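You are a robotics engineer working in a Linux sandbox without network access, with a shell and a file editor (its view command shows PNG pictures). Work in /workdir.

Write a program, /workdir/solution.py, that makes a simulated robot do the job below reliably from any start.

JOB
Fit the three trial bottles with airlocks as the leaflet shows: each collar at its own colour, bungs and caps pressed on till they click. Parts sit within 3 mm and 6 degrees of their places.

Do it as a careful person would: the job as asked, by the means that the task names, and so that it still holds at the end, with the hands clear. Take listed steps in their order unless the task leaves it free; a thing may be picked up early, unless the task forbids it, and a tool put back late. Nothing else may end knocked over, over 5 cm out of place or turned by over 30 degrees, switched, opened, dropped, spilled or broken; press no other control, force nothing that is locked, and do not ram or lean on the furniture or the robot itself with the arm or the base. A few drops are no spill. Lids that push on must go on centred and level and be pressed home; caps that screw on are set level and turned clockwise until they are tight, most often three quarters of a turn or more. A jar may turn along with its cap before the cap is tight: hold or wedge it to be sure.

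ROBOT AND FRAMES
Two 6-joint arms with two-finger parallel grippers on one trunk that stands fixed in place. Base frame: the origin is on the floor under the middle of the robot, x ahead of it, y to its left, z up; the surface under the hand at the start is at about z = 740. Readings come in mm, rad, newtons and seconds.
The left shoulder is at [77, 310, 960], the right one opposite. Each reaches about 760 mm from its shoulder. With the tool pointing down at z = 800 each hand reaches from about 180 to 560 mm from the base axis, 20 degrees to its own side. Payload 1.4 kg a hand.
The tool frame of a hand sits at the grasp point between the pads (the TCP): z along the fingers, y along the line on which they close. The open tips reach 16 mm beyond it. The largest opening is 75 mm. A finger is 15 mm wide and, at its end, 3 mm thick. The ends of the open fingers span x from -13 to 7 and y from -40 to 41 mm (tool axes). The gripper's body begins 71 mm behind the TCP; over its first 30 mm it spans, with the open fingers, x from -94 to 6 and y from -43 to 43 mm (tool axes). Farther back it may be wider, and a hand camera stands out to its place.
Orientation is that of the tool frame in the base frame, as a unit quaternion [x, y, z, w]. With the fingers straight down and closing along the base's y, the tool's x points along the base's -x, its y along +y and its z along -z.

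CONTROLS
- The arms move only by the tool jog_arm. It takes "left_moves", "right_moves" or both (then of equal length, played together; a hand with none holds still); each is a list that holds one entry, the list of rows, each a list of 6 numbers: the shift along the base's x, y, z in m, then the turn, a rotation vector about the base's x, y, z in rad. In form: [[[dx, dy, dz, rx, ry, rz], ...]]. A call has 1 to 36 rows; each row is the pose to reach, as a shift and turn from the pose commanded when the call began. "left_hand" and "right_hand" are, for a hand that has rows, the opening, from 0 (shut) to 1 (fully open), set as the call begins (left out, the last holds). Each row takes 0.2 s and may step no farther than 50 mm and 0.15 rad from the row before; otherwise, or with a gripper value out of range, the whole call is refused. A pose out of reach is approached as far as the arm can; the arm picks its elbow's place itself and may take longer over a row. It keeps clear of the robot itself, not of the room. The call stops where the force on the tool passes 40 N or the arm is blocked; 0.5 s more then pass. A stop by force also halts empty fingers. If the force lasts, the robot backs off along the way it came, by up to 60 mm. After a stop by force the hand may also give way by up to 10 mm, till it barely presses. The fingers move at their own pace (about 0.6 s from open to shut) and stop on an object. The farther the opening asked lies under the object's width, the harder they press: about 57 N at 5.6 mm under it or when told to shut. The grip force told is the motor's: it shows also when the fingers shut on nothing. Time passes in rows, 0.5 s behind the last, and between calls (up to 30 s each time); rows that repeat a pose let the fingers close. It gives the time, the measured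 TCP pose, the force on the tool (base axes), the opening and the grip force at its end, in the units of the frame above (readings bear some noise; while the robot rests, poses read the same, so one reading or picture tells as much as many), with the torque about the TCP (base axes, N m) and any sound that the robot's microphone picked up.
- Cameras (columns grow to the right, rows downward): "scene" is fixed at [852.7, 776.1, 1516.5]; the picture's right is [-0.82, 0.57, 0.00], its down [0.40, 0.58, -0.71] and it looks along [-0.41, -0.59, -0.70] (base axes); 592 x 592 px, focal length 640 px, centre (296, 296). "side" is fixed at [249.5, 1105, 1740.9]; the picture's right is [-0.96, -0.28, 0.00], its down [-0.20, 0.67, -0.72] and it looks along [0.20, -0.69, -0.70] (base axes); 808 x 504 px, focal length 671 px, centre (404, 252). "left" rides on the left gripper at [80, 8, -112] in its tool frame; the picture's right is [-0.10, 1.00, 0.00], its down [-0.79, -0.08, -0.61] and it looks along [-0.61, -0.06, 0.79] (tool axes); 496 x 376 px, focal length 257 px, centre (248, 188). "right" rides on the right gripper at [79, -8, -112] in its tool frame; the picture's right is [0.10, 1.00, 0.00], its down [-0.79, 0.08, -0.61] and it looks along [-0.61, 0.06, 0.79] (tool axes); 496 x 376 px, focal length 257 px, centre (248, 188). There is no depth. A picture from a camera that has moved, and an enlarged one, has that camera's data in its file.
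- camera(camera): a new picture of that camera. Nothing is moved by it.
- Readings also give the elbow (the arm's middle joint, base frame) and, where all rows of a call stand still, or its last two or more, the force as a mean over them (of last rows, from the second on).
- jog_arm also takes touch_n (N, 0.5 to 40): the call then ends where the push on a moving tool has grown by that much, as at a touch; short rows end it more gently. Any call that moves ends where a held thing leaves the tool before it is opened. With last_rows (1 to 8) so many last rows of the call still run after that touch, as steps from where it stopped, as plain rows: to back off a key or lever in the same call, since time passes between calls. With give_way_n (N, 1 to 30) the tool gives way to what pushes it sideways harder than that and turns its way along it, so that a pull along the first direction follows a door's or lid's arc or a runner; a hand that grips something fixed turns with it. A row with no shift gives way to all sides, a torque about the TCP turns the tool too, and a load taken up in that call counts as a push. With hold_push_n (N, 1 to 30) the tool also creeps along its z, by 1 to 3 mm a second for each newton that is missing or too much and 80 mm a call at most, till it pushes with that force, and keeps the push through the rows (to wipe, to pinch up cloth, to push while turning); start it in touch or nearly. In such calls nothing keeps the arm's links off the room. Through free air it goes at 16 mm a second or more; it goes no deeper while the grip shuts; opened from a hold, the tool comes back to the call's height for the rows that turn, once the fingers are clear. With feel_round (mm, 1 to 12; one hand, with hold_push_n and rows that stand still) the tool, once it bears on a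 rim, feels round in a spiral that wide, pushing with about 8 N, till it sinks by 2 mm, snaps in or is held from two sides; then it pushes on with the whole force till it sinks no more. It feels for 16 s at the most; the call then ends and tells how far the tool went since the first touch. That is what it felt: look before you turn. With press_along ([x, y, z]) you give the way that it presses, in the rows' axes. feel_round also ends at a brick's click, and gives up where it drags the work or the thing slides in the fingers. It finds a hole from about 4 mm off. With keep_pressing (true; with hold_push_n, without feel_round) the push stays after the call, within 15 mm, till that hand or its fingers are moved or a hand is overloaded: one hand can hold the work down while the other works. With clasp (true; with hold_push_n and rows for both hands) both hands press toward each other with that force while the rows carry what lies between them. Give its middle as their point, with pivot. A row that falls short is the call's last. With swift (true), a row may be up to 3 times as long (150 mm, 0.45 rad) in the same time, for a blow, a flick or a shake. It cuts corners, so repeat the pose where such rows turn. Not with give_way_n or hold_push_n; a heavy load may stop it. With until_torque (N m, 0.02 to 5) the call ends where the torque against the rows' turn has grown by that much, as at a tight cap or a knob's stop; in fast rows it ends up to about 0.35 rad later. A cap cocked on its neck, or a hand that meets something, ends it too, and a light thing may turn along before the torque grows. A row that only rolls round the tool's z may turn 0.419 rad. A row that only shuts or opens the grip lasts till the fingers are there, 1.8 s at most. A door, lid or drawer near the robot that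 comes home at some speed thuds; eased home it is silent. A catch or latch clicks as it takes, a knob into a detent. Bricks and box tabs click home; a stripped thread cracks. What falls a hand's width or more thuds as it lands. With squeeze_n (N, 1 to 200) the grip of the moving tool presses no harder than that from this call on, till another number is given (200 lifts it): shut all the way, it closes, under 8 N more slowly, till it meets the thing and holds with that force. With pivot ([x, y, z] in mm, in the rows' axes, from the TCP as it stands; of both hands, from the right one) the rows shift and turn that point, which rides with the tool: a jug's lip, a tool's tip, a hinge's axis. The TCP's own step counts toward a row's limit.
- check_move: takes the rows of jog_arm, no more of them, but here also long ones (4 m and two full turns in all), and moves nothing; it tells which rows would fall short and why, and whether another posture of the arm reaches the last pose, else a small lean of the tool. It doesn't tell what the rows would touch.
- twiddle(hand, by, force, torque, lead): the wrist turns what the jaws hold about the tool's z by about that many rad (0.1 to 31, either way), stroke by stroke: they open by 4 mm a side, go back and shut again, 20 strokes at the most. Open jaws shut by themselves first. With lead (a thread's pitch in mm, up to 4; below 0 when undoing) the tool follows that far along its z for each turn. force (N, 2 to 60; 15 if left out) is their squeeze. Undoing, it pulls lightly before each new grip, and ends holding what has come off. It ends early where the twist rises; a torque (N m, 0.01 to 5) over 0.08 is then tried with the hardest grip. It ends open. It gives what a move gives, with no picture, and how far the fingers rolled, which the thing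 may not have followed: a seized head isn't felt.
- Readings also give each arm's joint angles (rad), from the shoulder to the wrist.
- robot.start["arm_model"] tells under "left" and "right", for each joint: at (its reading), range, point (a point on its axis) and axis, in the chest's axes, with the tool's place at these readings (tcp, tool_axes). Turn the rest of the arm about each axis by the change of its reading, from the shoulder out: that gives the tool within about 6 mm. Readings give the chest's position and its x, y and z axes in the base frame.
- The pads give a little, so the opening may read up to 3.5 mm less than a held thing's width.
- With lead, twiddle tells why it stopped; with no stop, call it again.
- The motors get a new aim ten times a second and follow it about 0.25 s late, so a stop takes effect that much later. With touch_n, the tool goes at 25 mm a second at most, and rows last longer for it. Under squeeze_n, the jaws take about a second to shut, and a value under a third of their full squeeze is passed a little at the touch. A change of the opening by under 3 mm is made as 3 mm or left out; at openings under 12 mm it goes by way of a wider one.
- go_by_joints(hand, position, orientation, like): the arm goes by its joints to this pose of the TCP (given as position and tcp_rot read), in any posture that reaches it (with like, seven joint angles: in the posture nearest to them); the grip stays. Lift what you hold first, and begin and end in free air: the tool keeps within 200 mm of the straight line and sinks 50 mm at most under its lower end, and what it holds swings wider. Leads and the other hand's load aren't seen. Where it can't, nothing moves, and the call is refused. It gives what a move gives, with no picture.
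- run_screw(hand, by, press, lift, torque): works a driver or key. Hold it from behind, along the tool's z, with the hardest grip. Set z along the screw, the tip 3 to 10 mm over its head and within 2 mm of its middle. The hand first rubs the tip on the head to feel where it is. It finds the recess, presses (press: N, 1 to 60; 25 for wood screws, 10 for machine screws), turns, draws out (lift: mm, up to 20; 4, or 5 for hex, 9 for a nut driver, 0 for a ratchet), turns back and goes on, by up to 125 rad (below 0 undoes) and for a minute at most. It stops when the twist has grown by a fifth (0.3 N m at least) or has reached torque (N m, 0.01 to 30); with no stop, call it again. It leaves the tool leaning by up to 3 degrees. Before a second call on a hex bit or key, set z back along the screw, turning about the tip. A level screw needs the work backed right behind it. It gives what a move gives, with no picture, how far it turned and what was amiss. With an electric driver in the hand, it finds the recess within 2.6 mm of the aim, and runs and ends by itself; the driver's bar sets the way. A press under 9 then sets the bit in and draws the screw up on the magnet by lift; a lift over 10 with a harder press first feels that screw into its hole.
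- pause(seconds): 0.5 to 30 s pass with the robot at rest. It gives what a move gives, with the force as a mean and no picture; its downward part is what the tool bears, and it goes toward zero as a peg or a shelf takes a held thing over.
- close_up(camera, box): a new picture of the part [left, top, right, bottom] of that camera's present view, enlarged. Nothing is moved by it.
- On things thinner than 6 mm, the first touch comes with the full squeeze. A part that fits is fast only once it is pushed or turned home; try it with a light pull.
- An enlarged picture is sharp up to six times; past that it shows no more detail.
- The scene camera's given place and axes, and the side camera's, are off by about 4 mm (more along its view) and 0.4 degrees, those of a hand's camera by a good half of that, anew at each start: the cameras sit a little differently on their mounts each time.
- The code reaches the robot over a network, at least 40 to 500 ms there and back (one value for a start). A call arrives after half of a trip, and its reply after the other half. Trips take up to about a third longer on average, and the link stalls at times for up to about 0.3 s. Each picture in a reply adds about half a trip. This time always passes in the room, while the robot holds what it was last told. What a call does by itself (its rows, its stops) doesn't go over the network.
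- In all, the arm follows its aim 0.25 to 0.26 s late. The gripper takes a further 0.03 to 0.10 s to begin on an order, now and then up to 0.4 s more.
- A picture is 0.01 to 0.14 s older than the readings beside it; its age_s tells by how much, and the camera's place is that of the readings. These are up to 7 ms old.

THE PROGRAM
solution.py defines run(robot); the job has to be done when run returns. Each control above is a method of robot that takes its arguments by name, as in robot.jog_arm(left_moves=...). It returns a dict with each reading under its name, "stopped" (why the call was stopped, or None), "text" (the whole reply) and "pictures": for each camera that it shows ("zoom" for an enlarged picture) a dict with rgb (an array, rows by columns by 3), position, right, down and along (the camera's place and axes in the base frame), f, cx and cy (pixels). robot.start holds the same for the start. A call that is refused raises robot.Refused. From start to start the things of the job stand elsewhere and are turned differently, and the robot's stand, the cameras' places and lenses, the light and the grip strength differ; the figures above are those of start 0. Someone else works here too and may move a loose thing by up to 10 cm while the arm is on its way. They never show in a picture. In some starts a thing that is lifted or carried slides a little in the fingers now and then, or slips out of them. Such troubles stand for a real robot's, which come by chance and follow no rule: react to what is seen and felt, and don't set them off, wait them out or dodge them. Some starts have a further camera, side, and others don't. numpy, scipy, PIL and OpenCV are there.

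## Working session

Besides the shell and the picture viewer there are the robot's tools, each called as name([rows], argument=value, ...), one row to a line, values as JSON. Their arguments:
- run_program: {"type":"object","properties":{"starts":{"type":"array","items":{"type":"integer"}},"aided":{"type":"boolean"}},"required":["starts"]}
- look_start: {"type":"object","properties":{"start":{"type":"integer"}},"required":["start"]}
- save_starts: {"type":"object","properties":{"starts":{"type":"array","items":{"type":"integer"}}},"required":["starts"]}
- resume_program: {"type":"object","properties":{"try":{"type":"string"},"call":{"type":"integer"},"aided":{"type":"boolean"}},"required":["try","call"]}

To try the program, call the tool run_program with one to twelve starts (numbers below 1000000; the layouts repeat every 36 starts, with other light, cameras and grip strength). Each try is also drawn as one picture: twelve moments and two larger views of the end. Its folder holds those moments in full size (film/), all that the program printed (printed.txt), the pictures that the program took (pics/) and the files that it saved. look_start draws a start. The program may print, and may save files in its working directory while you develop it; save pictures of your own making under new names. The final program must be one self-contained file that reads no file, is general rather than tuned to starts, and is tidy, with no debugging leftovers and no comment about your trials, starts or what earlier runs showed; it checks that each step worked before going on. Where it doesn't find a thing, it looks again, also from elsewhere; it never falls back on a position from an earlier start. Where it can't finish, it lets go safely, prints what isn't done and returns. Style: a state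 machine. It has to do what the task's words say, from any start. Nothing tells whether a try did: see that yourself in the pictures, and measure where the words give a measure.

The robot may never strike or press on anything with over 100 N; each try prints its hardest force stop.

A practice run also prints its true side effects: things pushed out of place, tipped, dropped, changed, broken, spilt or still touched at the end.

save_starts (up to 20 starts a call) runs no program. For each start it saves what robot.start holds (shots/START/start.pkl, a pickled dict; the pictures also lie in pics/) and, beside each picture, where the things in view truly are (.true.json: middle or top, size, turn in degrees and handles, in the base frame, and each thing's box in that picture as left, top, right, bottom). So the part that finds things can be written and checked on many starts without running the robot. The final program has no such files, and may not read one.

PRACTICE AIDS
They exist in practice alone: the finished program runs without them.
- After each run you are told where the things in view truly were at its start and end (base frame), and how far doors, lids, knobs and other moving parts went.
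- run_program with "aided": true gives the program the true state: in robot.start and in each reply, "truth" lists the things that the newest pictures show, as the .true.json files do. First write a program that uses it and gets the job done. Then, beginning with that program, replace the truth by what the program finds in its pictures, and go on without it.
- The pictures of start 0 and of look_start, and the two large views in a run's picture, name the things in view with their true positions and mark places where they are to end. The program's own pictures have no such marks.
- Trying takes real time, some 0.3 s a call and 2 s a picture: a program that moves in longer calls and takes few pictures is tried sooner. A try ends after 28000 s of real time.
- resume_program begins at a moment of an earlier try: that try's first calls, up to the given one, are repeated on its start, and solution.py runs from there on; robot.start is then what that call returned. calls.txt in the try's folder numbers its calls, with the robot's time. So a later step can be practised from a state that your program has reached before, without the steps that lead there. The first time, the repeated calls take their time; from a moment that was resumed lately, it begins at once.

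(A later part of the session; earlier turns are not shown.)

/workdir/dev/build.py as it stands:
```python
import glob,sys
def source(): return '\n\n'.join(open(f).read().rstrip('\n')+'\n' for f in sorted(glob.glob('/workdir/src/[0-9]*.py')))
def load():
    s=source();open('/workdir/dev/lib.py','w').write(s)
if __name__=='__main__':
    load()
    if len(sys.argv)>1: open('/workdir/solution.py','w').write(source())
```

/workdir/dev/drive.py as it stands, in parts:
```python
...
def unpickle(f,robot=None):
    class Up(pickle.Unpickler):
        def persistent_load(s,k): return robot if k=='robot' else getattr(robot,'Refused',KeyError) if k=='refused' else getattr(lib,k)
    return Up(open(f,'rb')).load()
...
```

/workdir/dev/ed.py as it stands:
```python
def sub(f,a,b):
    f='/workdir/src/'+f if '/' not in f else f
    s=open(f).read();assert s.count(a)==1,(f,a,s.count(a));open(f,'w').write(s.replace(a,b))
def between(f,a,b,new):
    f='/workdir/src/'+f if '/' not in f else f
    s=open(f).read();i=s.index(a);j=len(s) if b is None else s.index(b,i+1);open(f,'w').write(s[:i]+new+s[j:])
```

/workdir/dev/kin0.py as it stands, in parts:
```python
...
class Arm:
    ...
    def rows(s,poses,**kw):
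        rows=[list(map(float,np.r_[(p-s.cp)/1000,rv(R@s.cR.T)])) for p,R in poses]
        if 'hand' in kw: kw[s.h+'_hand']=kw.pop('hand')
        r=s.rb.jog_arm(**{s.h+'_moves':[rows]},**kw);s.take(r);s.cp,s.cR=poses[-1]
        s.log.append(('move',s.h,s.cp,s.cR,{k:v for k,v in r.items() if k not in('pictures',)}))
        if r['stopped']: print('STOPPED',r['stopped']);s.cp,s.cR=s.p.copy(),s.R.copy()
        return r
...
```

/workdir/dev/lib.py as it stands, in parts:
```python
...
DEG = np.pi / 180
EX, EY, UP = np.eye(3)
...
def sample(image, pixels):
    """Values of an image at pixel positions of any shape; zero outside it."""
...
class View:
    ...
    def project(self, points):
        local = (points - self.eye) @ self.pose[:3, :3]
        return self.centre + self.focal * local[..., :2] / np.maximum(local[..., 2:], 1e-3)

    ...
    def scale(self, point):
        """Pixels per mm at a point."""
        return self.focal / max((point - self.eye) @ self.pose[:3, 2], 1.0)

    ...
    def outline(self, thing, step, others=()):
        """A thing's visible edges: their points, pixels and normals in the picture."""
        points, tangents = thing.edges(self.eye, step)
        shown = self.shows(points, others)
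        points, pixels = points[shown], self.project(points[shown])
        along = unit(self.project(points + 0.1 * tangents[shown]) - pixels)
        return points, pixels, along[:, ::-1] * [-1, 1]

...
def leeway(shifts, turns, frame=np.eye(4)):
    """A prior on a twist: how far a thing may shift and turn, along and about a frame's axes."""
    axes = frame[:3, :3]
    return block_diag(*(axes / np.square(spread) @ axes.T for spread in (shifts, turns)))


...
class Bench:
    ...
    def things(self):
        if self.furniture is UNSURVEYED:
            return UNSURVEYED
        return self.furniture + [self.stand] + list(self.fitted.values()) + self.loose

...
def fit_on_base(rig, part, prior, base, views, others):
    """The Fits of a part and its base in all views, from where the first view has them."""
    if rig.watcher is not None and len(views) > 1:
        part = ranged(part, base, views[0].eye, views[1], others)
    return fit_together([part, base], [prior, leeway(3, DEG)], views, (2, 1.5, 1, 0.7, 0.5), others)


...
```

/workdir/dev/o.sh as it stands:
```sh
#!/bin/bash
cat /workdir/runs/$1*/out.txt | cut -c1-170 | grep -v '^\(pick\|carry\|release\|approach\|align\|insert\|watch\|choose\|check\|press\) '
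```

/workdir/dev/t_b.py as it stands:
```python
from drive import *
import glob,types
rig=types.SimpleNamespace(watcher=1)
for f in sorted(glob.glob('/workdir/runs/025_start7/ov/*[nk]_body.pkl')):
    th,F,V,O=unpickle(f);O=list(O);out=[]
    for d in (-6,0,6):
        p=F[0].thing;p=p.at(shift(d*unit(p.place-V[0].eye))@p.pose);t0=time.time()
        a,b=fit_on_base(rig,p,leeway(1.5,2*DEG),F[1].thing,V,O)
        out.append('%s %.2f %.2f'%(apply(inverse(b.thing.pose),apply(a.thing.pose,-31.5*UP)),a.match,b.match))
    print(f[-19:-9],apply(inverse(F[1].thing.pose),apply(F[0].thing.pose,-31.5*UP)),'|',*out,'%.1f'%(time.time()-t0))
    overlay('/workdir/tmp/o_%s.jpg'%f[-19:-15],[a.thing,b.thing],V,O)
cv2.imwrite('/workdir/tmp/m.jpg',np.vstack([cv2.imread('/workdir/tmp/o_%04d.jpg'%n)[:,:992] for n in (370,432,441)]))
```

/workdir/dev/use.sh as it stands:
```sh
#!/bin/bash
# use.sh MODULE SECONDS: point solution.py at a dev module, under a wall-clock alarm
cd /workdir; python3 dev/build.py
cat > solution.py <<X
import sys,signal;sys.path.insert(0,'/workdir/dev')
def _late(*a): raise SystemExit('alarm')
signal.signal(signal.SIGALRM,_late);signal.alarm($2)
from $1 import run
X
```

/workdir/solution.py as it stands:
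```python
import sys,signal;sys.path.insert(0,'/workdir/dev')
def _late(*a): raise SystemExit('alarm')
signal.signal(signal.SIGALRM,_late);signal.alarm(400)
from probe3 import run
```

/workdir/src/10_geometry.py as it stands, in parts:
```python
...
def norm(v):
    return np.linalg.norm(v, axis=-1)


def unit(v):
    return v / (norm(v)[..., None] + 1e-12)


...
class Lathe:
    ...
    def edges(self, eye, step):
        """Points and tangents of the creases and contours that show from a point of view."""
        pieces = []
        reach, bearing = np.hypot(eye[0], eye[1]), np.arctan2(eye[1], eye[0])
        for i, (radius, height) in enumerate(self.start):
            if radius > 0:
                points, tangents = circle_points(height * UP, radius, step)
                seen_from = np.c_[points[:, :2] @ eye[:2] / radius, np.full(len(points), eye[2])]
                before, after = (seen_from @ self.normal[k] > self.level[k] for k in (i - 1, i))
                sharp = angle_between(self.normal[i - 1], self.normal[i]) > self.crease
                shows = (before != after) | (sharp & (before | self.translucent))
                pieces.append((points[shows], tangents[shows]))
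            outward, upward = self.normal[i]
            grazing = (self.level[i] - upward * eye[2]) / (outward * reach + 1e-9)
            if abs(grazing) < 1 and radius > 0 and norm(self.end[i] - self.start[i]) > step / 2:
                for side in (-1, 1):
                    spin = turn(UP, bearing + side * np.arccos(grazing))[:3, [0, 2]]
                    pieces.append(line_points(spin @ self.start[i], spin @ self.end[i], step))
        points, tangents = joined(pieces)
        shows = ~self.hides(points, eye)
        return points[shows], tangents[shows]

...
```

View /workdir/tmp/m.jpg

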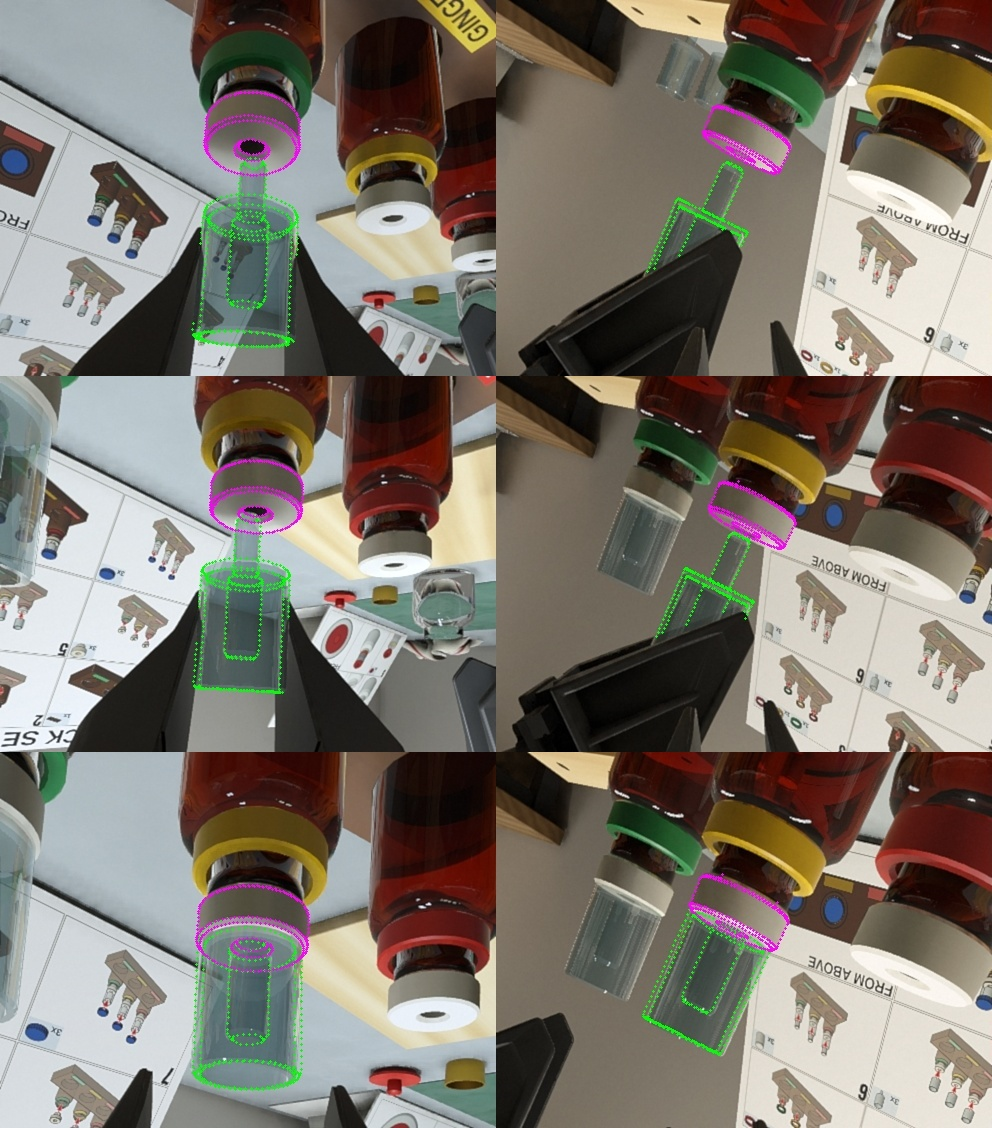

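```bash
cd /workdir/dev; cat > e.py <<'X'
from ed import *
sub('10_geometry.py','''            if abs(grazing) < 1 and radius > 0 and norm(self.end[i] - self.start[i]) > step / 2:
''','''            wall = radius > 0 and norm(self.end[i] - self.start[i]) > step / 2
            if wall and abs(grazing) < 1 and (outward > 0 or not self.translucent):
''')
X
python3 e.py; python3 build.py; python3 t_b.py; sed -i 's/F\[1\].thing,V,O)/F[1].thing,V[:2],O)/' t_b.py; python3 t_b.py
```

```text
0358_align [ 3.1 -3.  27.8] | [ 3.1 -3.  27.4] 0.39 0.60 [ 3.1 -3.  27.4] 0.39 0.60 [ 3.1 -3.  27.4] 0.39 0.60 0.3
0362_align [ 0.5 -1.  17.8] | [ 0.4 -0.8 17.4] 0.40 0.54 [ 0.4 -0.8 16.6] 0.35 0.58 [ 0.4 -0.8 16.6] 0.35 0.58 0.3
0366_align [-0.8  3.4 20.2] | [-0.   2.6 21.1] 0.36 0.59 [-0.   2.6 21.1] 0.37 0.59 [-0.1  2.7 20.2] 0.38 0.60 0.3
0370_align [-1.1 -0.2 17.9] | [-0.5 -1.  18. ] 0.34 0.58 [-0.5 -1.  18. ] 0.34 0.58 [-0.5 -1.  18. ] 0.34 0.58 0.3
0375_align [ 2.5 -5.6 26. ] | [ 3.8 -7.8 27.1] 0.37 0.59 [ 3.8 -7.8 27.1] 0.37 0.59 [ 3.7 -7.7 27.1] 0.38 0.59 0.3
0379_align [ 1.9  0.2 18.2] | [ 2.2 -0.8 18.1] 0.30 0.62 [ 2.2 -0.8 18.1] 0.30 0.62 [ 2.2 -0.8 18.1] 0.30 0.62 0.3
0383_align [ 0.4 -2.5 18.5] | [ 1.4 -3.2 18.4] 0.36 0.48 [ 1.2 -3.1 18.3] 0.35 0.49 [ 1.  -3.1 18.3] 0.38 0.48 0.3
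0387_align [-2.2  0.2 18.9] | [ 0.8 -3.  20.5] 0.34 0.50 [-1.  -1.3 18.9] 0.36 0.50 [-2.2 -0.2 18.7] 0.38 0.50 0.4
0391_align [-1.3 -1.5 17.5] | [-1.2 -1.5 17.4] 0.34 0.57 [-1.2 -1.5 17.4] 0.34 0.57 [-1.2 -1.5 17.4] 0.34 0.57 0.3
0400_check [-0.2 -0.2 -9.8] | [ 0.9 -1.4 -9.1] 0.32 0.54 [ 0.9 -1.4 -9.1] 0.32 0.54 [ 1.6  1.1 -9.5] 0.35 0.54 0.3
0416_align [-0.  -4.4 26.5] | [ 0.6 -4.9 26.9] 0.45 0.61 [ 0.6 -4.9 26.9] 0.45 0.61 [ 0.6 -4.8 26.9] 0.44 0.61 0.3
0420_align [ 0.2 -1.  19.6] | [ 0.6 -1.2 20.6] 0.50 0.60 [ 0.6 -1.2 20.6] 0.50 0.60 [ 0.6 -1.2 20.6] 0.49 0.59 0.3
0424_align [-1.1  3.6 21.8] | [-0.3  2.8 22.7] 0.47 0.61 [-0.3  2.8 22.7] 0.47 0.61 [-0.3  2.8 22.7] 0.47 0.61 0.3
0428_align [ 1.2 -1.2 16.2] | [ 1.2 -1.3 15.8] 0.44 0.56 [ 1.2 -1.3 15.8] 0.44 0.56 [ 1.2 -1.3 15.8] 0.44 0.56 0.4
0432_align [ 2.4  0.7 15.4] | [ 2.5  0.5 15.1] 0.47 0.57 [ 2.5  0.5 15.1] 0.47 0.57 [ 2.5  0.5 15.1] 0.47 0.57 0.3
0441_check [ 1.2  0.3 -9.5] | [ 1.2  0.4 -9.6] 0.33 0.52 [ 1.2  0.4 -9.6] 0.33 0.52 [ 1.2  0.4 -9.6] 0.33 0.52 0.3
0358_align [ 3.1 -3.  27.8] | [ 3.1 -2.  27.8] 0.39 0.44 [ 3.1 -2.  27.8] 0.39 0.44 [ 3.1 -2.  27.8] 0.39 0.44 0.2
0362_align [ 0.5 -1.  17.8] | [ 0.5 -0.8 17.5] 0.38 0.50 [ 0.5 -0.6 17.1] 0.39 0.37 [ 0.5 -0.6 17.1] 0.39 0.37 0.2
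0366_align [-0.8  3.4 20.2] | [ 0.1  2.7 20. ] 0.40 0.58 [ 0.1  2.7 20. ] 0.41 0.58 [ 0.   2.8 20. ] 0.41 0.58 0.2
0370_align [-1.1 -0.2 17.9] | [-0.3 -1.  17.8] 0.38 0.58 [-0.3 -1.  17.8] 0.38 0.58 [-0.3 -1.  17.8] 0.38 0.58 0.2
0375_align [ 2.5 -5.6 26. ] | [ 4.  -6.5 27.8] 0.36 0.44 [ 4.  -6.5 27.8] 0.36 0.44 [ 3.8 -6.2 27.5] 0.36 0.44 0.2
0379_align [ 1.9  0.2 18.2] | [ 1.9  0.5 18.7] 0.35 0.58 [ 1.9  0.5 18.7] 0.35 0.58 [ 1.9  0.5 18.7] 0.35 0.58 0.2
0383_align [ 0.4 -2.5 18.5] | [ 1.7 -4.2 19.1] 0.35 0.34 [ 0.8 -2.6 19. ] 0.40 0.35 [ 0.8 -2.  19. ] 0.39 0.32 0.2
0387_align [-2.2  0.2 18.9] | [ 0.  -2.9 21.1] 0.35 0.34 [-0.9 -0.8 19.4] 0.39 0.33 [-1.5 -0.6 18.8] 0.37 0.40 0.2
0391_align [-1.3 -1.5 17.5] | [-1.4 -1.1 17.5] 0.35 0.53 [-1.4 -1.1 17.5] 0.35 0.53 [-1.4 -1.1 17.5] 0.35 0.53 0.2
0400_check [-0.2 -0.2 -9.8] | [ 0.9 -1.4 -9.1] 0.32 0.54 [ 0.9 -1.4 -9.1] 0.32 0.54 [ 1.6  1.1 -9.5] 0.35 0.54 0.2
0416_align [-0.  -4.4 26.5] | [ 0.7 -4.6 26.8] 0.44 0.56 [ 0.7 -4.6 26.8] 0.44 0.56 [ 0.7 -4.6 26.9] 0.43 0.55 0.2
0420_align [ 0.2 -1.  19.6] | [ 1.5 -0.7 20. ] 0.51 0.36 [ 1.5 -0.7 20. ] 0.51 0.36 [ 1.5 -0.6 20.1] 0.51 0.36 0.2
0424_align [-1.1  3.6 21.8] | [-0.   3.2 22.7] 0.45 0.46 [-0.   3.2 22.7] 0.45 0.46 [-0.   3.1 22.7] 0.45 0.47 0.2
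0428_align [ 1.2 -1.2 16.2] | [ 1.4 -0.7 15.9] 0.45 0.47 [ 1.4 -0.7 15.9] 0.45 0.47 [ 1.4 -0.9 14.9] 0.46 0.54 0.2
0432_align [ 2.4  0.7 15.4] | [ 2.6  0.7 15.1] 0.48 0.54 [ 2.6  0.7 15.1] 0.48 0.54 [ 2.6  0.7 15.1] 0.48 0.54 0.2
0441_check [ 1.2  0.3 -9.5] | [ 1.1  0.4 -9.6] 0.33 0.50 [ 1.1  0.4 -9.6] 0.33 0.50 [ 1.1  0.4 -9.6] 0.33 0.50 0.3
```

```bash
cd /workdir/dev; cat >> drive.py <<'X'
def zoom(things,v,others=(),half=42,k=5.,at=None,dots=True):
    at=things[0].place if at is None else at
    sl=getattr(v,'_slack',np.zeros(3));s=v.scale(at);c=v.project(at)+sl[:2]*s;up=unit(v.project(at+UP)-v.project(at));A=np.array([[-up[1],up[0]],-up])
    g=np.stack(np.meshgrid(*[np.arange(-half,half,1/k)]*2),-1);im=sample(v.rgb,c+s*g@A).copy()
    for i,t in enumerate(things if dots else []):
        for u in v.outline(t,1.5,list(others)+[x for x in things if x is not t])[1]:
            u=u+sl[:2]*v.scale(t.place)+sl[2]*(u-v.project(t.place));p=((u-c)/s@A.T+half)*k
            cv2.circle(im,(int(p[0]),int(p[1])),1,[(0,255,0),(255,0,255),(0,255,255)][i%3],-1)
    return im[...,::-1]
X
cat > t_c.py <<'X'
from drive import *
import glob,types
rig=types.SimpleNamespace(watcher=1);rows=[]
for n in (383,387,420):
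    th,F,V,O=unpickle(glob.glob('/workdir/runs/025_start7/ov/%04d_*.pkl'%n)[0]);O=list(O)
    a,b=fit_on_base(rig,F[0].thing,leeway(1.5,2*DEG),F[1].thing,V[:2],O)
    print([v._slack for v in V[:2]])
    rows.append(np.vstack([zoom([a.thing,b.thing],v,O,30,7,b.thing.place+18*UP) for v in V[:2]]))
cv2.imwrite('/workdir/tmp/m.jpg',np.hstack(rows))
X
python3 t_c.py
```

```text
[array([-0.,  0., -0.]), array([-4.4, -2.4,  0. ])]
[array([-0.,  0., -0.]), array([-3.8, -1.7,  0. ])]
[array([ 0.,  0., -0.]), array([-3.3, -2.7,  0. ])]
```

View /workdir/tmp/m.jpg

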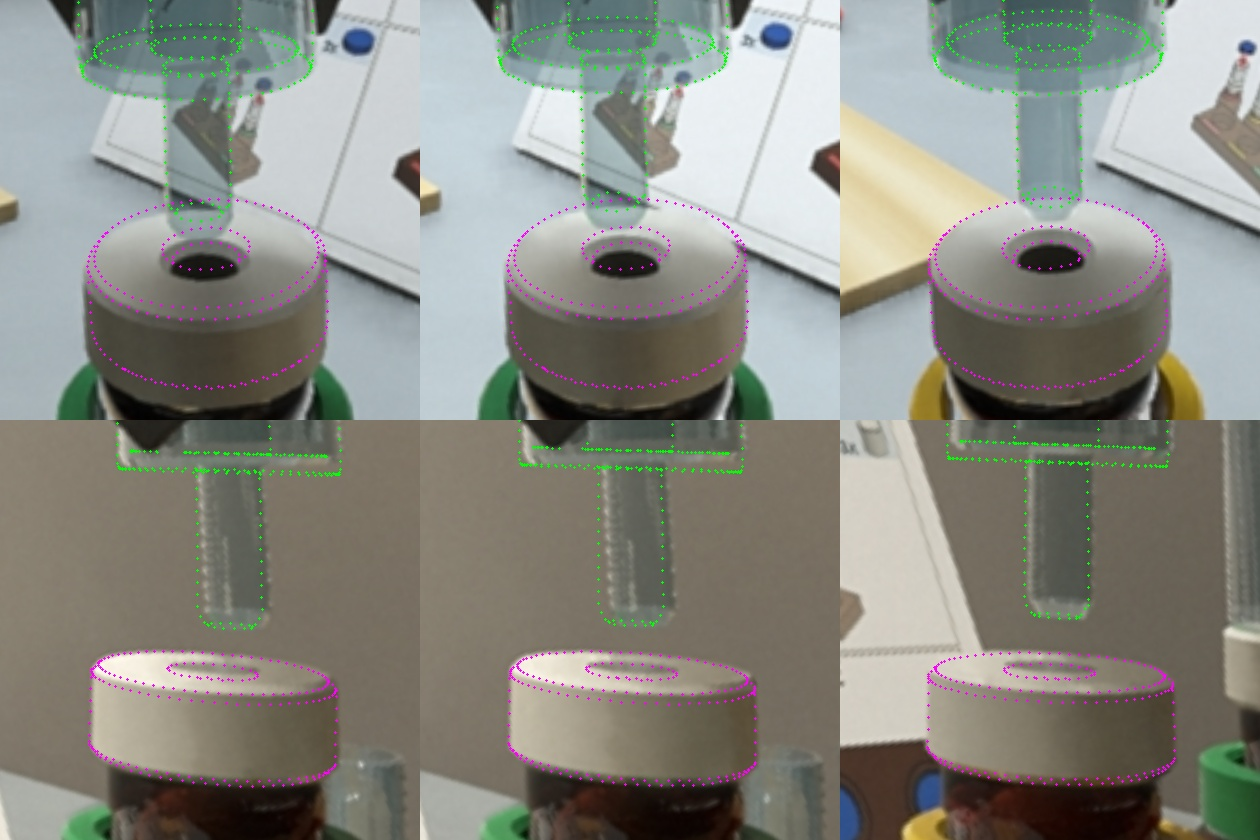

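```bash
cd /workdir/dev; echo '{"verbose":["insert","press"],"resume":"/workdir/runs/023_start7/ck/0340_choose.pkl","patch":"job.rig.watcher=None;job.above=0\nfor k in job.bench.fitted: job.bench.mark_fitted(*k)\nfor t in job.bench.loose: t.shape=PARTS[t.kind].shape"}' > ../tmp/cfg.json; ./use.sh drive 1500
```

```text
(no output)
```

resume_program(try="023_start7", call=340)

```text
start 7: the program ran to its end; ended at 1233 s after 500 calls; force stops 0; side effects: none; picture: runs/028_start7/film.png
truly, at the start (base frame, mm): trial bottle stand middle [473.0, 154.0, 755.0], turned -78.0 degrees; amber bottle middle [613.0, 531.0, 800.0], turned -95.0 degrees; red collar middle [532.0, 464.0, 755.0], turned -4.0 degrees; airlock body middle [515.0, -179.0, 781.0], turned -145.0 degrees; airlock bell middle [449.0, -17.0, 763.0], turned 164.0 degrees; amber bottle middle [648.0, 450.0, 800.0], turned 104.0 degrees; yellow collar middle [514.0, 377.0, 755.0], turned -95.0 degrees; airlock body middle [667.0, -225.0, 771.0], turned 88.0 degrees; airlock bell middle [445.0, -129.0, 763.0], turned 156.0 degrees; amber bottle middle [623.0, 341.0, 800.0], turned -140.0 degrees; green collar middle [541.0, 551.0, 755.0], turned -126.0 degrees; airlock body middle [677.0, -178.0, 771.0], turned 177.0 degrees; airlock bell middle [654.0, -31.0, 753.0], turned -172.0 degrees; bung middle [429.0, 536.0, 763.0], turned 90.0 degrees; airlock cap middle [359.0, -55.0, 745.0], turned -34.0 degrees; bung middle [442.0, 464.0, 763.0], turned -95.0 degrees
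truly, at the end (base frame, mm): trial bottle stand middle [473.0, 154.0, 755.0], turned -78.0 degrees; amber bottle middle [460.0, 237.0, 800.0], turned -126.0 degrees; red collar middle [460.0, 237.0, 835.0], turned 39.0 degrees; airlock body middle [493.0, 74.0, 872.0], turned -119.0 degrees; airlock bell middle [478.0, 155.0, 882.0], turned -169.0 degrees; amber bottle middle [493.0, 74.0, 800.0], turned 114.0 degrees; yellow collar middle [478.0, 154.0, 835.0], turned 117.0 degrees; airlock body middle [478.0, 155.0, 872.0], turned 87.0 degrees; airlock bell middle [493.0, 73.0, 882.0], turned 169.0 degrees; amber bottle middle [478.0, 155.0, 800.0], turned -158.0 degrees; green collar middle [493.0, 73.0, 835.0], turned -156.0 degrees; airlock body middle [460.0, 237.0, 872.0], turned 173.0 degrees; airlock bell middle [461.0, 238.0, 882.0], turned -115.0 degrees; bung middle [460.0, 237.0, 850.0], turned -16.0 degrees; airlock cap middle [460.0, 237.0, 901.0], turned -39.0 degrees; bung middle [493.0, 74.0, 850.0], turned -142.0 degrees
Trying again: the bell sits badly in the grip.
```

```bash
cd /workdir; dev/o.sh 028
```

```text
    route body [ 520.1 -181.2  781.4] t0 right cost 4.9 slant 36 tilt 36 back 67 trim [0. 0. 0.] -> ('body', 'green')
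    fit 345 body m0.38/711 d [-0.5 -0.1  0.4  0.1 -0.1 -0. ]
    route body [ 520.1 -181.2  781.5] t0 right cost 5.0 slant 35 tilt 35 back 67 trim [-1.1  2.2 -0. ] -> ('body', 'green')
    regard 350 body m0.42 d [-0.4  0.1 -0.9  0.2 -0.4 -0.2]
    fit 356 body m0.33/1381 bung m0.63/988 rel [ 2.1 -3.4 35.3] 3.6 deg base [-0.2 -0.2 -0.1] 0.7
    regard 360 body m0.44 d [-1.8 -0.2  3.4 -0.2 -2.2  0.1]
    fit 360 body m0.35/1343 bung m0.61/999 rel [ 0.5 -3.  29.3] 1.7 deg base [-0.4 -0.7 -0.1] 0.6
    regard 364 body m0.42 d [-4.2  0.3  3.9  0.5 -0.9 -0.3]
    fit 364 body m0.35/1382 bung m0.55/998 rel [ 0.6  0.9 24.1] 0.6 deg base [-0.5  0.7  0.7] 0.8
    regard 368 body m0.41 d [-2.9  0.1  3.1  0.1 -0.7 -0. ]
    fit 368 body m0.33/1381 bung m0.48/998 rel [-1.9  0.7 30.1] 2.2 deg base [0.3 0.1 0.5] 1.0
    regard 372 body m0.44 d [-1.7  0.   3.1  0.1 -2.6 -0.1]
    fit 372 body m0.31/1287 bung m0.61/998 rel [ 0.8  0.1 36. ] 2.8 deg base [ 0.1  0.1 -1.1] 0.7
    regard 376 body m0.43 d [-2.3  0.1  2.8 -0.   0.   0. ]
    fit 376 body m0.37/1371 bung m0.46/1012 rel [ 2.4 -3.4 23.5] 0.1 deg base [ 2.7  2.8 -0.2] 1.0
    fit 380 body m0.32/1371 bung m0.46/997 rel [-1.9  1.9 24.8] 3.0 deg base [ 0.7  0.6 -0.1] 1.0
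    regard 384 body m0.42 d [-1.7 -0.3  2.8 -0.  -2.5  0.1]
    fit 384 body m0.33/1318 bung m0.59/999 rel [ 0.1 -1.2 31.2] 1.5 deg base [ 0.5  0.3 -0.3] 0.8
    jog 385 r [491.   65.4 904.7] lag [ 2.4  2.5 -1.7] F [-0.7  1.1  3.3] w 30.9 6.9
    regard 388 body m0.39 d [-2.   0.   2.8  0.3 -0.7 -0.2]
    fit 388 body m0.37/1251 bung m0.48/970 rel [ 0.3 -0.8 18.8] 1.6 deg base [ 1.1  0.6 -1.3] 0.7
    jog 389 r [494.1  69.  918.6] lag [-0.7 -1.   1.3] F [-5.  -3.9 -3. ] w 30.9 6.8
    jog 390 r [488.2  63.6 919.3] lag [ 3.   1.2 -1.3] F [-0.3  1.8  2.7] w 30.9 7.0
    regard 393 body m0.45 d [-1.7  0.1  2.7 -0.6 -1.9  0.5]
    fit 393 body m0.32/1325 bung m0.58/1000 rel [ 1.3 -4.  33.3] 1.0 deg base [ 0.7  0.4 -1.5] 0.7
    regard 397 body m0.41 d [-2.   0.2  2.7 -0.3 -1.   0.2]
    fit 397 body m0.31/1345 bung m0.59/973 rel [ 1.2  0.6 26.6] 0.5 deg base [ 0.2  0.1 -0.5] 0.6
    regard 401 body m0.44 d [-1.7 -0.1  3.4  0.4 -0.8 -0.3]
    fit 401 body m0.36/1359 bung m0.59/1000 rel [-0.9  0.4 30.6] 0.1 deg base [ 0.3  0.2 -1.3] 0.6
    regard 405 body m0.41 d [-2.6  0.   2.2  0.1 -1.  -0.1]
    fit 405 body m0.32/1349 bung m0.60/1001 rel [-0.3 -0.2 28.8] 0.1 deg base [ 0.4 -0.  -0.9] 0.6
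    jog 406 r [491.9  65.7 898.4] lag [ 1.8  1.5 -0.8] F [-0.2  0.4  2. ] w 30.9 6.6
    regard 409 body m0.42 d [-1.8  0.1  3.3 -0.2 -0.8  0.2]
    fit 409 body m0.30/1189 bung m0.41/955 rel [ 0.5 -0.3 11.6] 2.9 deg base [-0.3 -0.6 -0.5] 1.1
    jog 410 r [491.1  66.2 887.6] lag [ 2.5  0.8 -1.1] F [1.7 1.1 3.4] w 30.9 6.4
    regard 413 body m0.40 d [-2.4 -0.2  3.1  0.2  1.  -0.1]
    fit 413 body m0.36/1086 bung m0.34/882 rel [ 1.7 -1.5  1.9] 2.2 deg base [-0.   1.8 -1.6] 1.1
    fit 418 body m0.38/1326 bung m0.43/916 rel [ 0.5 -0.9  0.1] 1.7 deg base [-0.4 -0.6  1.2] 1.0
    route body [ 672.8 -228.4  771.3] t1 right cost 7.3 slant 53 tilt 54 back 73 trim [0. 0. 0.] -> ('body', 'yellow')
    fit 423 body m0.48/678 d [-0.2 -0.2  0.1 -0.1  0.2 -0. ]
    route body [ 672.8 -228.4  771.5] t0 right cost 7.5 slant 54 tilt 54 back 73 trim [-1.6 -4.8 -1.9] -> ('body', 'yellow')
    regard 428 body m0.45 d [ 1.5  0.4 -3.9 -0.1  0.   0.2]
    fit 434 body m0.39/1144 bung m0.61/969 rel [ 2.7 -4.5 36.6] 3.8 deg base [ 2.3 -1.3  0.3] 0.6
    regard 438 body m0.53 d [-3.3  0.3  3.9 -0.3 -2.8  0.4]
    fit 438 body m0.37/1035 bung m0.61/899 rel [-0.7 -1.  30.1] 1.3 deg base [ 3.6 -0.  -0.7] 0.6
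    fit 442 body m0.39/1074 bung m0.61/910 rel [ 0.7  0.1 28.1] 1.0 deg base [ 3.3 -0.3 -0.5] 0.5
    jog 443 r [483.6 154.9 899.3] lag [ 1.7  0.1 -2.4] F [0.7 0.8 3.4] w 29.9 14.5
    fit 446 body m0.42/949 bung m0.46/758 rel [ 0.2  0.6 14.3] 1.4 deg base [ 3.5  1.2 -0.6] 0.8
    jog 447 r [483.7 154.7 888.4] lag [ 1.7  0.1 -2.5] F [-0.8  0.   3.7] w 29.9 14.2
    fit 450 body m0.36/910 bung m0.33/677 rel [ 0.8 -0.1  3.3] 3.8 deg base [ 2.1 -0.6 -1.2] 3.3
    fit 455 body m0.32/1071 bung m0.31/686 rel [ 0.9 -0.5 -0.1] 2.9 deg base [-0.   0.9 -0.3] 2.6
    route body [ 682.3 -181.5  771.4] t1 right cost 11.3 slant 65 tilt 65 back 58 trim [0. 0. 0.] -> ('body', 'red')
    fit 460 body m0.38/1107 d [-0.7 -1.6  0.1 -0.9  0.2 -0. ]
    route body [ 682.3 -181.5  771.5] t0 right cost 10.9 slant 65 tilt 65 back 58 trim [ 1.2 -4.4 -2.5] -> ('body', 'red')
    regard 465 body m0.43 d [-2.2  0.8 -2.3 -0.2 -0.2  0.4]
    regard 471 body m0.38 d [-2.5 -0.4  2.9  0.1 -1.3 -0.3]
    fit 471 body m0.29/1173 bung m0.58/634 rel [ 1.3 -1.4 36.4] 2.0 deg base [2.6 0.9 0.5] 1.2
    regard 475 body m0.39 d [-0.7 -0.3  3.4  0.3 -1.1 -0.5]
    fit 475 body m0.29/1155 bung m0.54/678 rel [-0.  -0.1 30.8] 1.0 deg base [ 3.  -0.1  0. ] 1.2
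    jog 476 r [457.2 229.9 911.2] lag [ 1.1  1.5 -1.8] F [0.2 0.4 2.7] w 31.6 8.7
    regard 479 body m0.35 d [-1.9 -0.3  3.8 -0.2 -0.2  0.3]
    fit 479 body m0.33/1082 bung m0.34/660 rel [-1.   1.9 13.6] 2.6 deg base [ 2.   0.5 -0.5] 3.9
    jog 480 r [457.9 230.6 899. ] lag [ 1.   0.9 -0.6] F [-2.6 -2.7  4. ] w 31.6 8.7
    fit 483 body m0.36/862 bung m0.28/633 rel [-0.3  0.8  0.3] 1.6 deg base [ 1.9 -0.6 -0.3] 3.4
    fit 488 body m0.33/1043 bung m0.31/647 rel [-0.2  0.2  0.1] 1.8 deg base [ 1.4 -1.2  2. ] 1.4
    route bell [451.4 -19.8 762.9] t0 left cost 4.0 slant 23 tilt 24 back 45 trim [0. 0. 0.] -> ('bell', 'yellow')
    fit 493 bell m0.76/390 d [ 0. -0. -0.  0.  0. -0.]
    route bell [451.4 -19.8 762.8] t0 left cost 4.2 slant 23 tilt 23 back 45 trim [ 2.5  3.2 -0. ] -> ('bell', 'yellow')
    regard 499 bell m0.80 d [-1.  -0.4 -0.2  0.1 -0.3 -0.1]
## Trying again: the bell sits badly in the grip.
recover call 499 t=750 real=230 cpu=31
set_aside call 499 t=750 real=230 cpu=31
    regard 500 bell m0.76 d [ 0.1 -0.1 -0.  -0.   0.1  0. ]
put_down call 502 t=757 real=238 cpu=31
    route bell [459.  416.4 762.8] t0 left cost 4.0 slant 23 tilt 23 back 45 trim [0. 0. 0.] -> ('bell', 'yellow')
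    fit 510 bell m0.74/311 d [-0.3 -0.1  0.3 -0.2  0.   0.1]
    route bell [459.  416.4 762.3] t0 left cost 4.1 slant 23 tilt 23 back 45 trim [-2.1 -1.1  0.7] -> ('bell', 'yellow')
    regard 515 bell m0.84 d [ 1.7 -0.1 -0.3 -0.2  0.2  0.1]
    fit 521 bell m0.66/269 body m0.35/1603 rel [-4.3 -5.4 48.2] 1.6 deg base [ 1.5 -0.7 -0.7] 0.5
    fit 525 bell m0.67/271 body m0.32/1581 rel [-1.4 -0.2 47.5] 1.3 deg base [ 2.2 -1.6 -2.4] 0.7
    fit 529 bell m0.70/268 body m0.34/1569 rel [-0.2  1.6 42.4] 0.3 deg base [ 1.8 -1.6 -2.2] 0.7
    fit 533 bell m0.71/273 body m0.38/1577 rel [ 0.2 -1.9 40.5] 0.8 deg base [ 0.7 -1.2 -0.9] 0.5
    fit 537 bell m0.69/261 body m0.37/1572 rel [ 1.5  0.  41.7] 0.1 deg base [ 1.7 -0.7 -1.4] 0.5
    fit 541 bell m0.64/274 body m0.36/1620 rel [-0.3  1.4 43.8] 0.1 deg base [ 1.2 -0.6 -1.4] 0.4
    fit 545 bell m0.71/268 body m0.37/1608 rel [-1.  -0.7 42.6] 0.3 deg base [ 1.  -0.8 -1.3] 0.4
    jog 546 l [477.8 151.5 928.3] lag [ 0.7 -0.4 -3.5] F [0.  1.3 2.3] w 19.7 14.7
    fit 549 bell m0.71/267 body m0.40/1495 rel [-0.6 -0.1 26.6] 0.2 deg base [ 0.7 -0.9 -1.5] 0.5
    jog 550 l [477.8 151.5 923.3] lag [ 0.7 -0.4 -3. ] F [0.6 0.5 2.5] w 19.7 13.9
    fit 553 bell m0.68/270 body m0.42/1446 rel [-0.6 -0.6 21.5] 0.2 deg base [ 0.5 -1.  -1.3] 0.4
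    fit 558 bell m0.72/368 body m0.50/1219 rel [-0.7 -0.9  1.1] 0.5 deg base [ 1.4 -0.6  0.4] 0.2
    route bell [ 448.3 -132.   762.8] t0 left cost 5.4 slant 35 tilt 36 back 47 trim [0. 0. 0.] -> ('bell', 'green')
    fit 563 bell m0.74/385 d [-0.   0.  -0.  -0.   0.  -0.1]
    route bell [ 448.3 -132.   762.8] t0 left cost 5.5 slant 35 tilt 35 back 47 trim [ 0.4  1.7 -1.4] -> ('bell', 'green')
    regard 568 bell m0.84 d [ 0.4 -0.3 -0.2  0.1 -0.1 -0.1]
    fit 574 bell m0.58/343 body m0.36/2593 rel [-2.1 -0.1 55. ] 0.6 deg base [-1.2 -0.7 -0.6] 0.3
    fit 578 bell m0.71/336 body m0.40/2518 rel [-1.2  0.9 42.3] 0.5 deg base [-1.4 -1.7 -1. ] 0.4
    fit 582 bell m0.68/341 body m0.38/2512 rel [ 1.4 -0.4 42.7] 0.5 deg base [-1.2 -1.6 -1. ] 0.4
    fit 586 bell m0.70/347 body m0.34/2513 rel [-1.2  1.3 41.8] 0.7 deg base [-1.6 -1.5 -0.9] 0.8
    fit 590 bell m0.72/344 body m0.31/2516 rel [ 0.1 -0.4 43. ] 0.9 deg base [-1.5 -1.9 -1.9] 1.1
    jog 591 l [492.2  69.5 928.9] lag [ 0.1 -0.5 -2.2] F [ 0.6 -0.7  3.5] w 19.7 11.9
    fit 594 bell m0.69/351 body m0.41/2252 rel [ 1.5 -0.3 25.2] 0.7 deg base [-1.4 -0.4 -0.7] 0.3
    jog 595 l [492.6  69.1 927. ] lag [-0.3 -0.2 -3.5] F [-1.2  0.3  2.8] w 19.7 11.6
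    fit 598 bell m0.71/354 body m0.43/2218 rel [ 1.9 -0.  23.3] 0.5 deg base [-1.6 -0.5 -0.8] 0.2
    fit 603 bell m0.84/559 body m0.51/1948 rel [ 1.3 -0.2  1.3] 0.4 deg base [-0.9 -0.5  1. ] 0.4
    route bell [656.2 -33.2 752.9] t0 right cost 18.3 slant 44 tilt 45 back 48 trim [0. 0. 0.] -> [  0.    0.    1.  459.  -78.6 762.8]
    fit 608 bell m0.74/178 d [-0.3 -0.1  0.1  0.   0.  -0. ]
    route bell [656.2 -33.2 752.8] t0 right cost 18.2 slant 45 tilt 45 back 48 trim [-1.6  2.3 -0.6] -> [  0.    0.    1.  459.  -78.6 762.8]
    regard 613 bell m0.83 d [-1.1 -0.  -2.5  0.2 -0.5 -0.2]
put_down call 615 t=919 real=413 cpu=68
    route bell [459.  -78.6 762.8] t0 left cost 4.0 slant 23 tilt 23 back 45 trim [0. 0. 0.] -> ('bell', 'red')
    fit 624 bell m0.79/391 d [-0.   0.   0.1 -0.  -0.  -0. ]
    route bell [459.  -78.6 762.8] t0 left cost 4.1 slant 23 tilt 23 back 45 trim [-3.4 -4.2 -0.8] -> ('bell', 'red')
    regard 629 bell m0.79 d [-0.6 -0.4  1.   0.  -0.2 -0. ]
    fit 635 bell m0.73/423 body m0.38/2533 rel [-2.7 -4.1 52.8] 1.0 deg base [ 1.6  0.2 -2. ] 0.6
    fit 639 bell m0.67/414 body m0.38/2519 rel [ 0.6 -0.4 43.4] 0.3 deg base [ 1.4 -0.3 -1.8] 0.6
    fit 643 bell m0.68/417 body m0.38/2488 rel [ 0.4  0.2 41.5] 0.1 deg base [ 1.7  0.  -2.2] 0.6
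    jog 644 l [460.9 233.3 931.1] lag [ 0.9  1.5 -2.3] F [0.  1.2 2.5] w 19.7 13.6
    fit 647 bell m0.61/413 body m0.42/2336 rel [ 0.7  1.1 27. ] 0.7 deg base [ 1.1 -0.2 -1.7] 0.5
    jog 648 l [461.1 233.3 927.2] lag [ 0.7  1.4 -3.3] F [-0.5  0.9  1.7] w 19.7 13.3
    fit 651 bell m0.60/417 body m0.43/2272 rel [ 1.   1.3 23. ] 0.7 deg base [ 0.7 -0.2 -1.7] 0.5
    fit 656 bell m0.81/561 body m0.52/1922 rel [1.  0.8 1.2] 0.4 deg base [ 1.4 -0.1 -0.1] 0.5
    route cap [ 481.8 -242.1  752.2] t18 right cost 4.2 slant 45 tilt 26 back 59 trim [0. 0. 0.] -> ('cap', 'green')
    fit 662 cap m0.80/534 d [-0.   0.1  0.1  0.   0.1 -0.2]
    route cap [ 481.8 -242.1  751.1] t18 right cost 4.7 slant 45 tilt 26 back 56 trim [ 1.9  4.3 -1.2] -> ('cap', 'green')
    regard 667 cap m0.83 d [-0.2  0.3 -0.2 -0.2 -0.1  0.2]
    fit 673 cap m0.68/398 body m0.44/1478 rel [-1.7  1.6 31.6] 0.4 deg base [-0.2  0.2 -0.1] 0.4
    fit 677 cap m0.64/392 body m0.36/1303 rel [ 0.   0.5 15. ] 0.5 deg base [-2.4 -2.1  0.2] 0.1
    jog 678 r [490.   65.8 910.8] lag [ 0.6  0.3 -1.4] F [-1.  -1.3  2.2] w 36.7 13.3
    fit 681 cap m0.76/377 body m0.42/861 rel [0.5 0.1 2.4] 2.1 deg base [-0.1  0.5 -0.1] 1.4
    jog 684 r [ 213.1 -524.9 1046.6] lag [-2.6  2.3  0.4] F [ 2.  -3.7  3.3] w 45.6 0.2
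    jog 685 l [496.8  67.9 955.1] lag [-1.9  3.4 -2.6] F [-11.6   5.7  -4. ] w 28.6 0.1
    jog 686 l [495.9  68.  955.5] lag [ 0.3  0.4 -0.4] F [ 4.4 -0.7  2.5] w 17.7 0.1
    fit 688 cap m0.80/580 body m0.57/719 rel [ 0.3 -0.7  2.1] 0.8 deg base [-0.3 -1.6 -0.9] 0.5
    jog 689 l [496.9  66.8 932.3] lag [ 1.3 -0.7  2.6] F [11.3 -5.   2.7] w 17.7 0.0
    jog 690 l [496.2  67.3 924.9] lag [ 2.3 -0.2  0.9] F [10.1 -5.3  3.1] w 17.7 0.0
    jog 691 l [496.3  67.9 922.3] lag [ -5.4   2.9 -10.6] F [-7.4  4.   6.2] w 17.7 0.2
    jog 692 l [495.6  68.5 919.3] lag [-10.1   4.8 -16.7] F [ 2.1 -0.8 20.9] w 17.7 0.5 heard: snap
    jog 693 l [494.7  67.7 954.8] lag [-1.3  0.2 -1.1] F [-4.8  2.6 -1.9] w 17.7 0.1
    fit 695 cap m0.80/576 body m0.60/672 rel [ 0.1 -0.5  0.9] 1.1 deg base [-0.5 -1.7 -0.9] 0.7
    route cap [ 359.7 -177.6  745.6] t0 left cost 4.5 slant 24 tilt 24 back 49 trim [0. 0. 0.] -> ('cap', 'yellow')
    fit 699 cap m0.76/454 d [ 0.1 -0.1 -0.1 -0.2 -0.1 -0. ]
    route cap [ 359.7 -177.6  745.5] t0 left cost 4.7 slant 23 tilt 23 back 49 trim [ 1.9  2.3 -1.7] -> ('cap', 'yellow')
    regard 706 cap m0.81 d [ 0.4 -0.4 -0.5  0.  -0.6 -0. ]
    fit 712 cap m0.64/544 body m0.38/1516 rel [ 1.8 -0.9 27.4] 1.6 deg base [ 1.6 -1.7 -2.3] 0.2
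    fit 716 cap m0.65/528 body m0.38/1305 rel [-1.8  0.6 15.2] 1.1 deg base [ 2.6 -2.1 -1.9] 0.4
    fit 720 cap m0.66/525 body m0.42/1414 rel [ 1.3 -0.1 17.1] 0.5 deg base [ 0.5 -0.9 -1. ] 0.3
    fit 724 cap m0.60/540 body m0.39/1277 rel [ 0.  -0.8 14.9] 0.3 deg base [ 3.  -1.7 -2.2] 0.7
    jog 725 l [475.7 151.7 914. ] lag [ 2.   0.5 -2.3] F [0.4 0.1 1.9] w 37.4 10.6
    fit 728 cap m0.67/509 body m0.41/951 rel [ 0.2 -0.4  1.4] 0.7 deg base [ 2.5 -1.8 -1.7] 1.0
    jog 731 r [ 213.7 -527.2 1049.5] lag [-4.5  1.9 -0.1] F [-0.3  2.9 -4. ] w 45.6 0.1
    jog 732 l [479.2 152.3 954.2] lag [-3.4  0.8 -1.7] F [-10.6   2.3  -3.7] w 46.2 0.1
    jog 733 l [477.7 152.2 953.8] lag [ 0.6 -0.4 -0.6] F [-8.8  1.6 -2.5] w 18.4 0.0
    fit 735 cap m0.82/571 body m0.57/685 rel [-0.  -0.3  2.1] 0.9 deg base [ 2.1  0.7 -1.3] 0.6
    jog 736 l [480.7 153.1 933.3] lag [ 2.7 -1.2 -2.2] F [ 1.8 -1.4  2.9] w 18.4 0.2
    jog 737 l [480.8 152.2 933.1] lag [ 2.5 -0.8 -1.7] F [ 0.7 -0.3  2.8] w 18.4 0.1
    jog 738 l [480.3 151.8 923.3] lag [ 2.8 -0.3 -2.6] F [ 5.3 -1.4  8.3] w 18.4 0.0
    jog 739 l [479.  152.  920.8] lag [ -4.8   2.2 -12.5] F [-3.1  1.5 17. ] w 18.4 0.0
    jog 740 l [477.  153.5 916.5] lag [ -8.9   2.5 -16. ] F [-1.7  0.3 25.6] w 18.4 0.0 heard: snap
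    jog 741 l [478.5 153.2 950.2] lag [-1.  -0.7  4. ] F [ 0.1 -0.3 -3.2] w 18.4 0.0
    fit 743 cap m0.81/569 body m0.56/689 rel [-0.  -0.3  0.8] 1.2 deg base [ 2.3 -0.2 -0.7] 0.6
    route cap [360.5 -59.1 745.5] t3 left cost 4.7 slant 11 tilt 8 back 45 trim [0. 0. 0.] -> ('cap', 'red')
    fit 747 cap m0.80/559 d [ 0.2  0.  -0.3 -0.2 -0.2  0. ]
    fit 751 cap m0.82/516 d [ 0.1 -0.  -0.2 -0.  -0.1 -0. ]
    route cap [360.5 -59.1 745.5] t0 left cost 4.3 slant 11 tilt 11 back 45 trim [ 2.1  3.2 -1.8] -> ('cap', 'red')
    regard 757 cap m0.79 d [-0.4 -0.3  0.9  0.  -0.2 -0. ]
    fit 763 cap m0.76/580 body m0.36/1219 rel [ 0.6 -6.2 23.3] 1.0 deg base [ 0.7  0.4 -2.2] 0.8
    fit 767 cap m0.73/575 body m0.33/1198 rel [-1.4 -2.2 20.3] 2.9 deg base [ 1.9  0.3 -4. ] 2.5
    fit 771 cap m0.70/568 body m0.31/1130 rel [ 0.1  0.5 12.3] 1.6 deg base [-0.2 -0.1 -3.1] 4.2
    jog 772 l [458.4 233.5 914.7] lag [ 3.9  0.3 -1.8] F [ 8.  -0.3  5.6] w 37.4 6.5
    regard 775 cap m0.80 d [-0.8  0.  -0.2  0.1 -3.4 -0. ]
    fit 775 cap m0.74/575 body m0.29/742 rel [-0.8 -3.2  8.5] 1.2 deg base [ 2.7 -0.1 -7.4] 1.1
    jog 776 l [463.8 234.3 927.2] lag [-1.4 -0.5  0.2] F [ 0.9  1.  -1.9] w 37.4 6.5
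    jog 777 l [458.7 233.7 924.8] lag [ 2.1 -0.7 -0.4] F [ 9.5 -0.1  1.5] w 37.4 6.6
    fit 780 cap m0.76/574 body m0.48/938 rel [-0.3 -0.2 11.7] 1.6 deg base [ 0.1 -0.7 -1.1] 0.5
    jog 781 l [458.6 233.2 915.2] lag [ 2.  -0.3 -1. ] F [ 4.5 -0.2  2.8] w 37.4 7.0
    fit 784 cap m0.76/575 body m0.31/930 rel [0.4 0.8 4.6] 3.2 deg base [-0.5 -0.2 -3.3] 1.2
    jog 785 l [458.2 233.5 913.9] lag [ 2.5 -0.6 -2.9] F [ 8.1 -0.8  7.1] w 37.4 6.7
    fit 788 cap m0.55/584 body m0.34/773 rel [-0.  -1.4  8.5] 1.1 deg base [ 1.  -0.1 -7.6] 1.1
    jog 789 l [461.5 233.1 924.2] lag [-0.7 -0.2  1.3] F [-4.7  0.  -3.1] w 37.4 7.3
    jog 790 l [456.  234.1 923.9] lag [ 2.6 -0.4  1. ] F [10.3 -0.7  1. ] w 37.4 6.6
    fit 793 cap m0.64/595 body m0.27/1043 rel [-0.3 -0.9 16.3] 0.9 deg base [-0.7 -0.5 -7.5] 0.7
    fit 797 cap m0.64/591 body m0.28/990 rel [ 1.   1.3 12.4] 0.9 deg base [-2.7 -0.4 -3.6] 1.4
    fit 801 cap m0.73/592 body m0.35/1077 rel [ 0.3 -1.5 16.9] 0.8 deg base [-0.8  0.9 -2.2] 0.8
    fit 805 cap m0.64/595 body m0.26/1331 rel [-0.6  3.  13. ] 0.8 deg base [-2.5 -0.1 -3.7] 1.0
    fit 809 cap m0.71/597 body m0.24/1117 rel [-2.2 -4.7 21.8] 2.0 deg base [-0.8 -0.3 -6.5] 2.9
    fit 813 cap m0.73/584 body m0.30/1038 rel [-1.   0.9 13.2] 1.3 deg base [-0.9 -0.8 -2.8] 2.8
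    fit 817 cap m0.77/570 body m0.31/1159 rel [ 1.5 -3.2 19. ] 3.0 deg base [-0.7 -0.6 -3.1] 5.4
    fit 821 cap m0.73/578 body m0.30/1019 rel [-0.  -0.1 11.6] 1.5 deg base [-0.8 -0.6 -2.5] 4.2
    jog 822 l [459.5 234.1 914.2] lag [ 4.7 -0.6 -0.5] F [ 8.  -0.8  4.3] w 37.4 6.6
    regard 825 cap m0.81 d [-0.4 -0.  -0.  -0.2 -6.2  0.1]
    fit 825 cap m0.75/579 body m0.30/875 rel [ 1.1 -2.3  2. ] 5.4 deg base [-1.7  0.3 -0.7] 5.7
    jog 828 r [ 209.6 -524.6 1047.5] lag [-0.5  1.1 -0.6] F [ 2.2 -2.9  3.3] w 45.6 0.1
    jog 829 l [461.6 234.5 954.4] lag [ 2.4 -0.5  1.8] F [10.  -0.7  2.4] w 46.2 0.0
    jog 830 l [462.4 234.7 954.3] lag [-0.8 -0.2  0.2] F [-1.3  0.2 -1.1] w 18.4 0.0
    fit 832 cap m0.82/589 body m0.54/695 rel [ 0.3 -1.   2.2] 1.1 deg base [ 1.2 -0.2 -1.5] 0.9
    jog 833 l [463.1 233.6 929.2] lag [ 0.9 -2.4 -0.9] F [-8.5  0.6 -2.3] w 18.4 0.0
    jog 834 l [461.7 232.8 932.2] lag [-1.7  0.8  1.6] F [ 0.1  0.6 -2.6] w 18.4 0.0
    jog 835 l [462.1 233.5 923.2] lag [ 2.1  0.1 -3.5] F [-1.  -0.7  1.9] w 18.4 0.0
    jog 836 l [462.  233.8 919.9] lag [ -2.2   0.4 -10.1] F [-2.   0.1 12.7] w 18.4 0.0 heard: snap
    jog 837 l [462.2 233.8 956.2] lag [-1.7 -0.5 -1.4] F [-5.3  0.8 -3.3] w 18.4 0.0
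    fit 839 cap m0.83/591 body m0.56/664 rel [ 0.2 -0.7  1.1] 1.1 deg base [ 1.2 -0.  -1.6] 1.0
    route cap [360.5 -59.1 745.5] t0 left cost 4.3 slant 12 tilt 12 back 45 trim [0. 0. 0.] -> ('cap', 'red')
finish call 839 t=1229 real=762 cpu=114
END fitted 18 hitches 0 real=764 cpu=115
```

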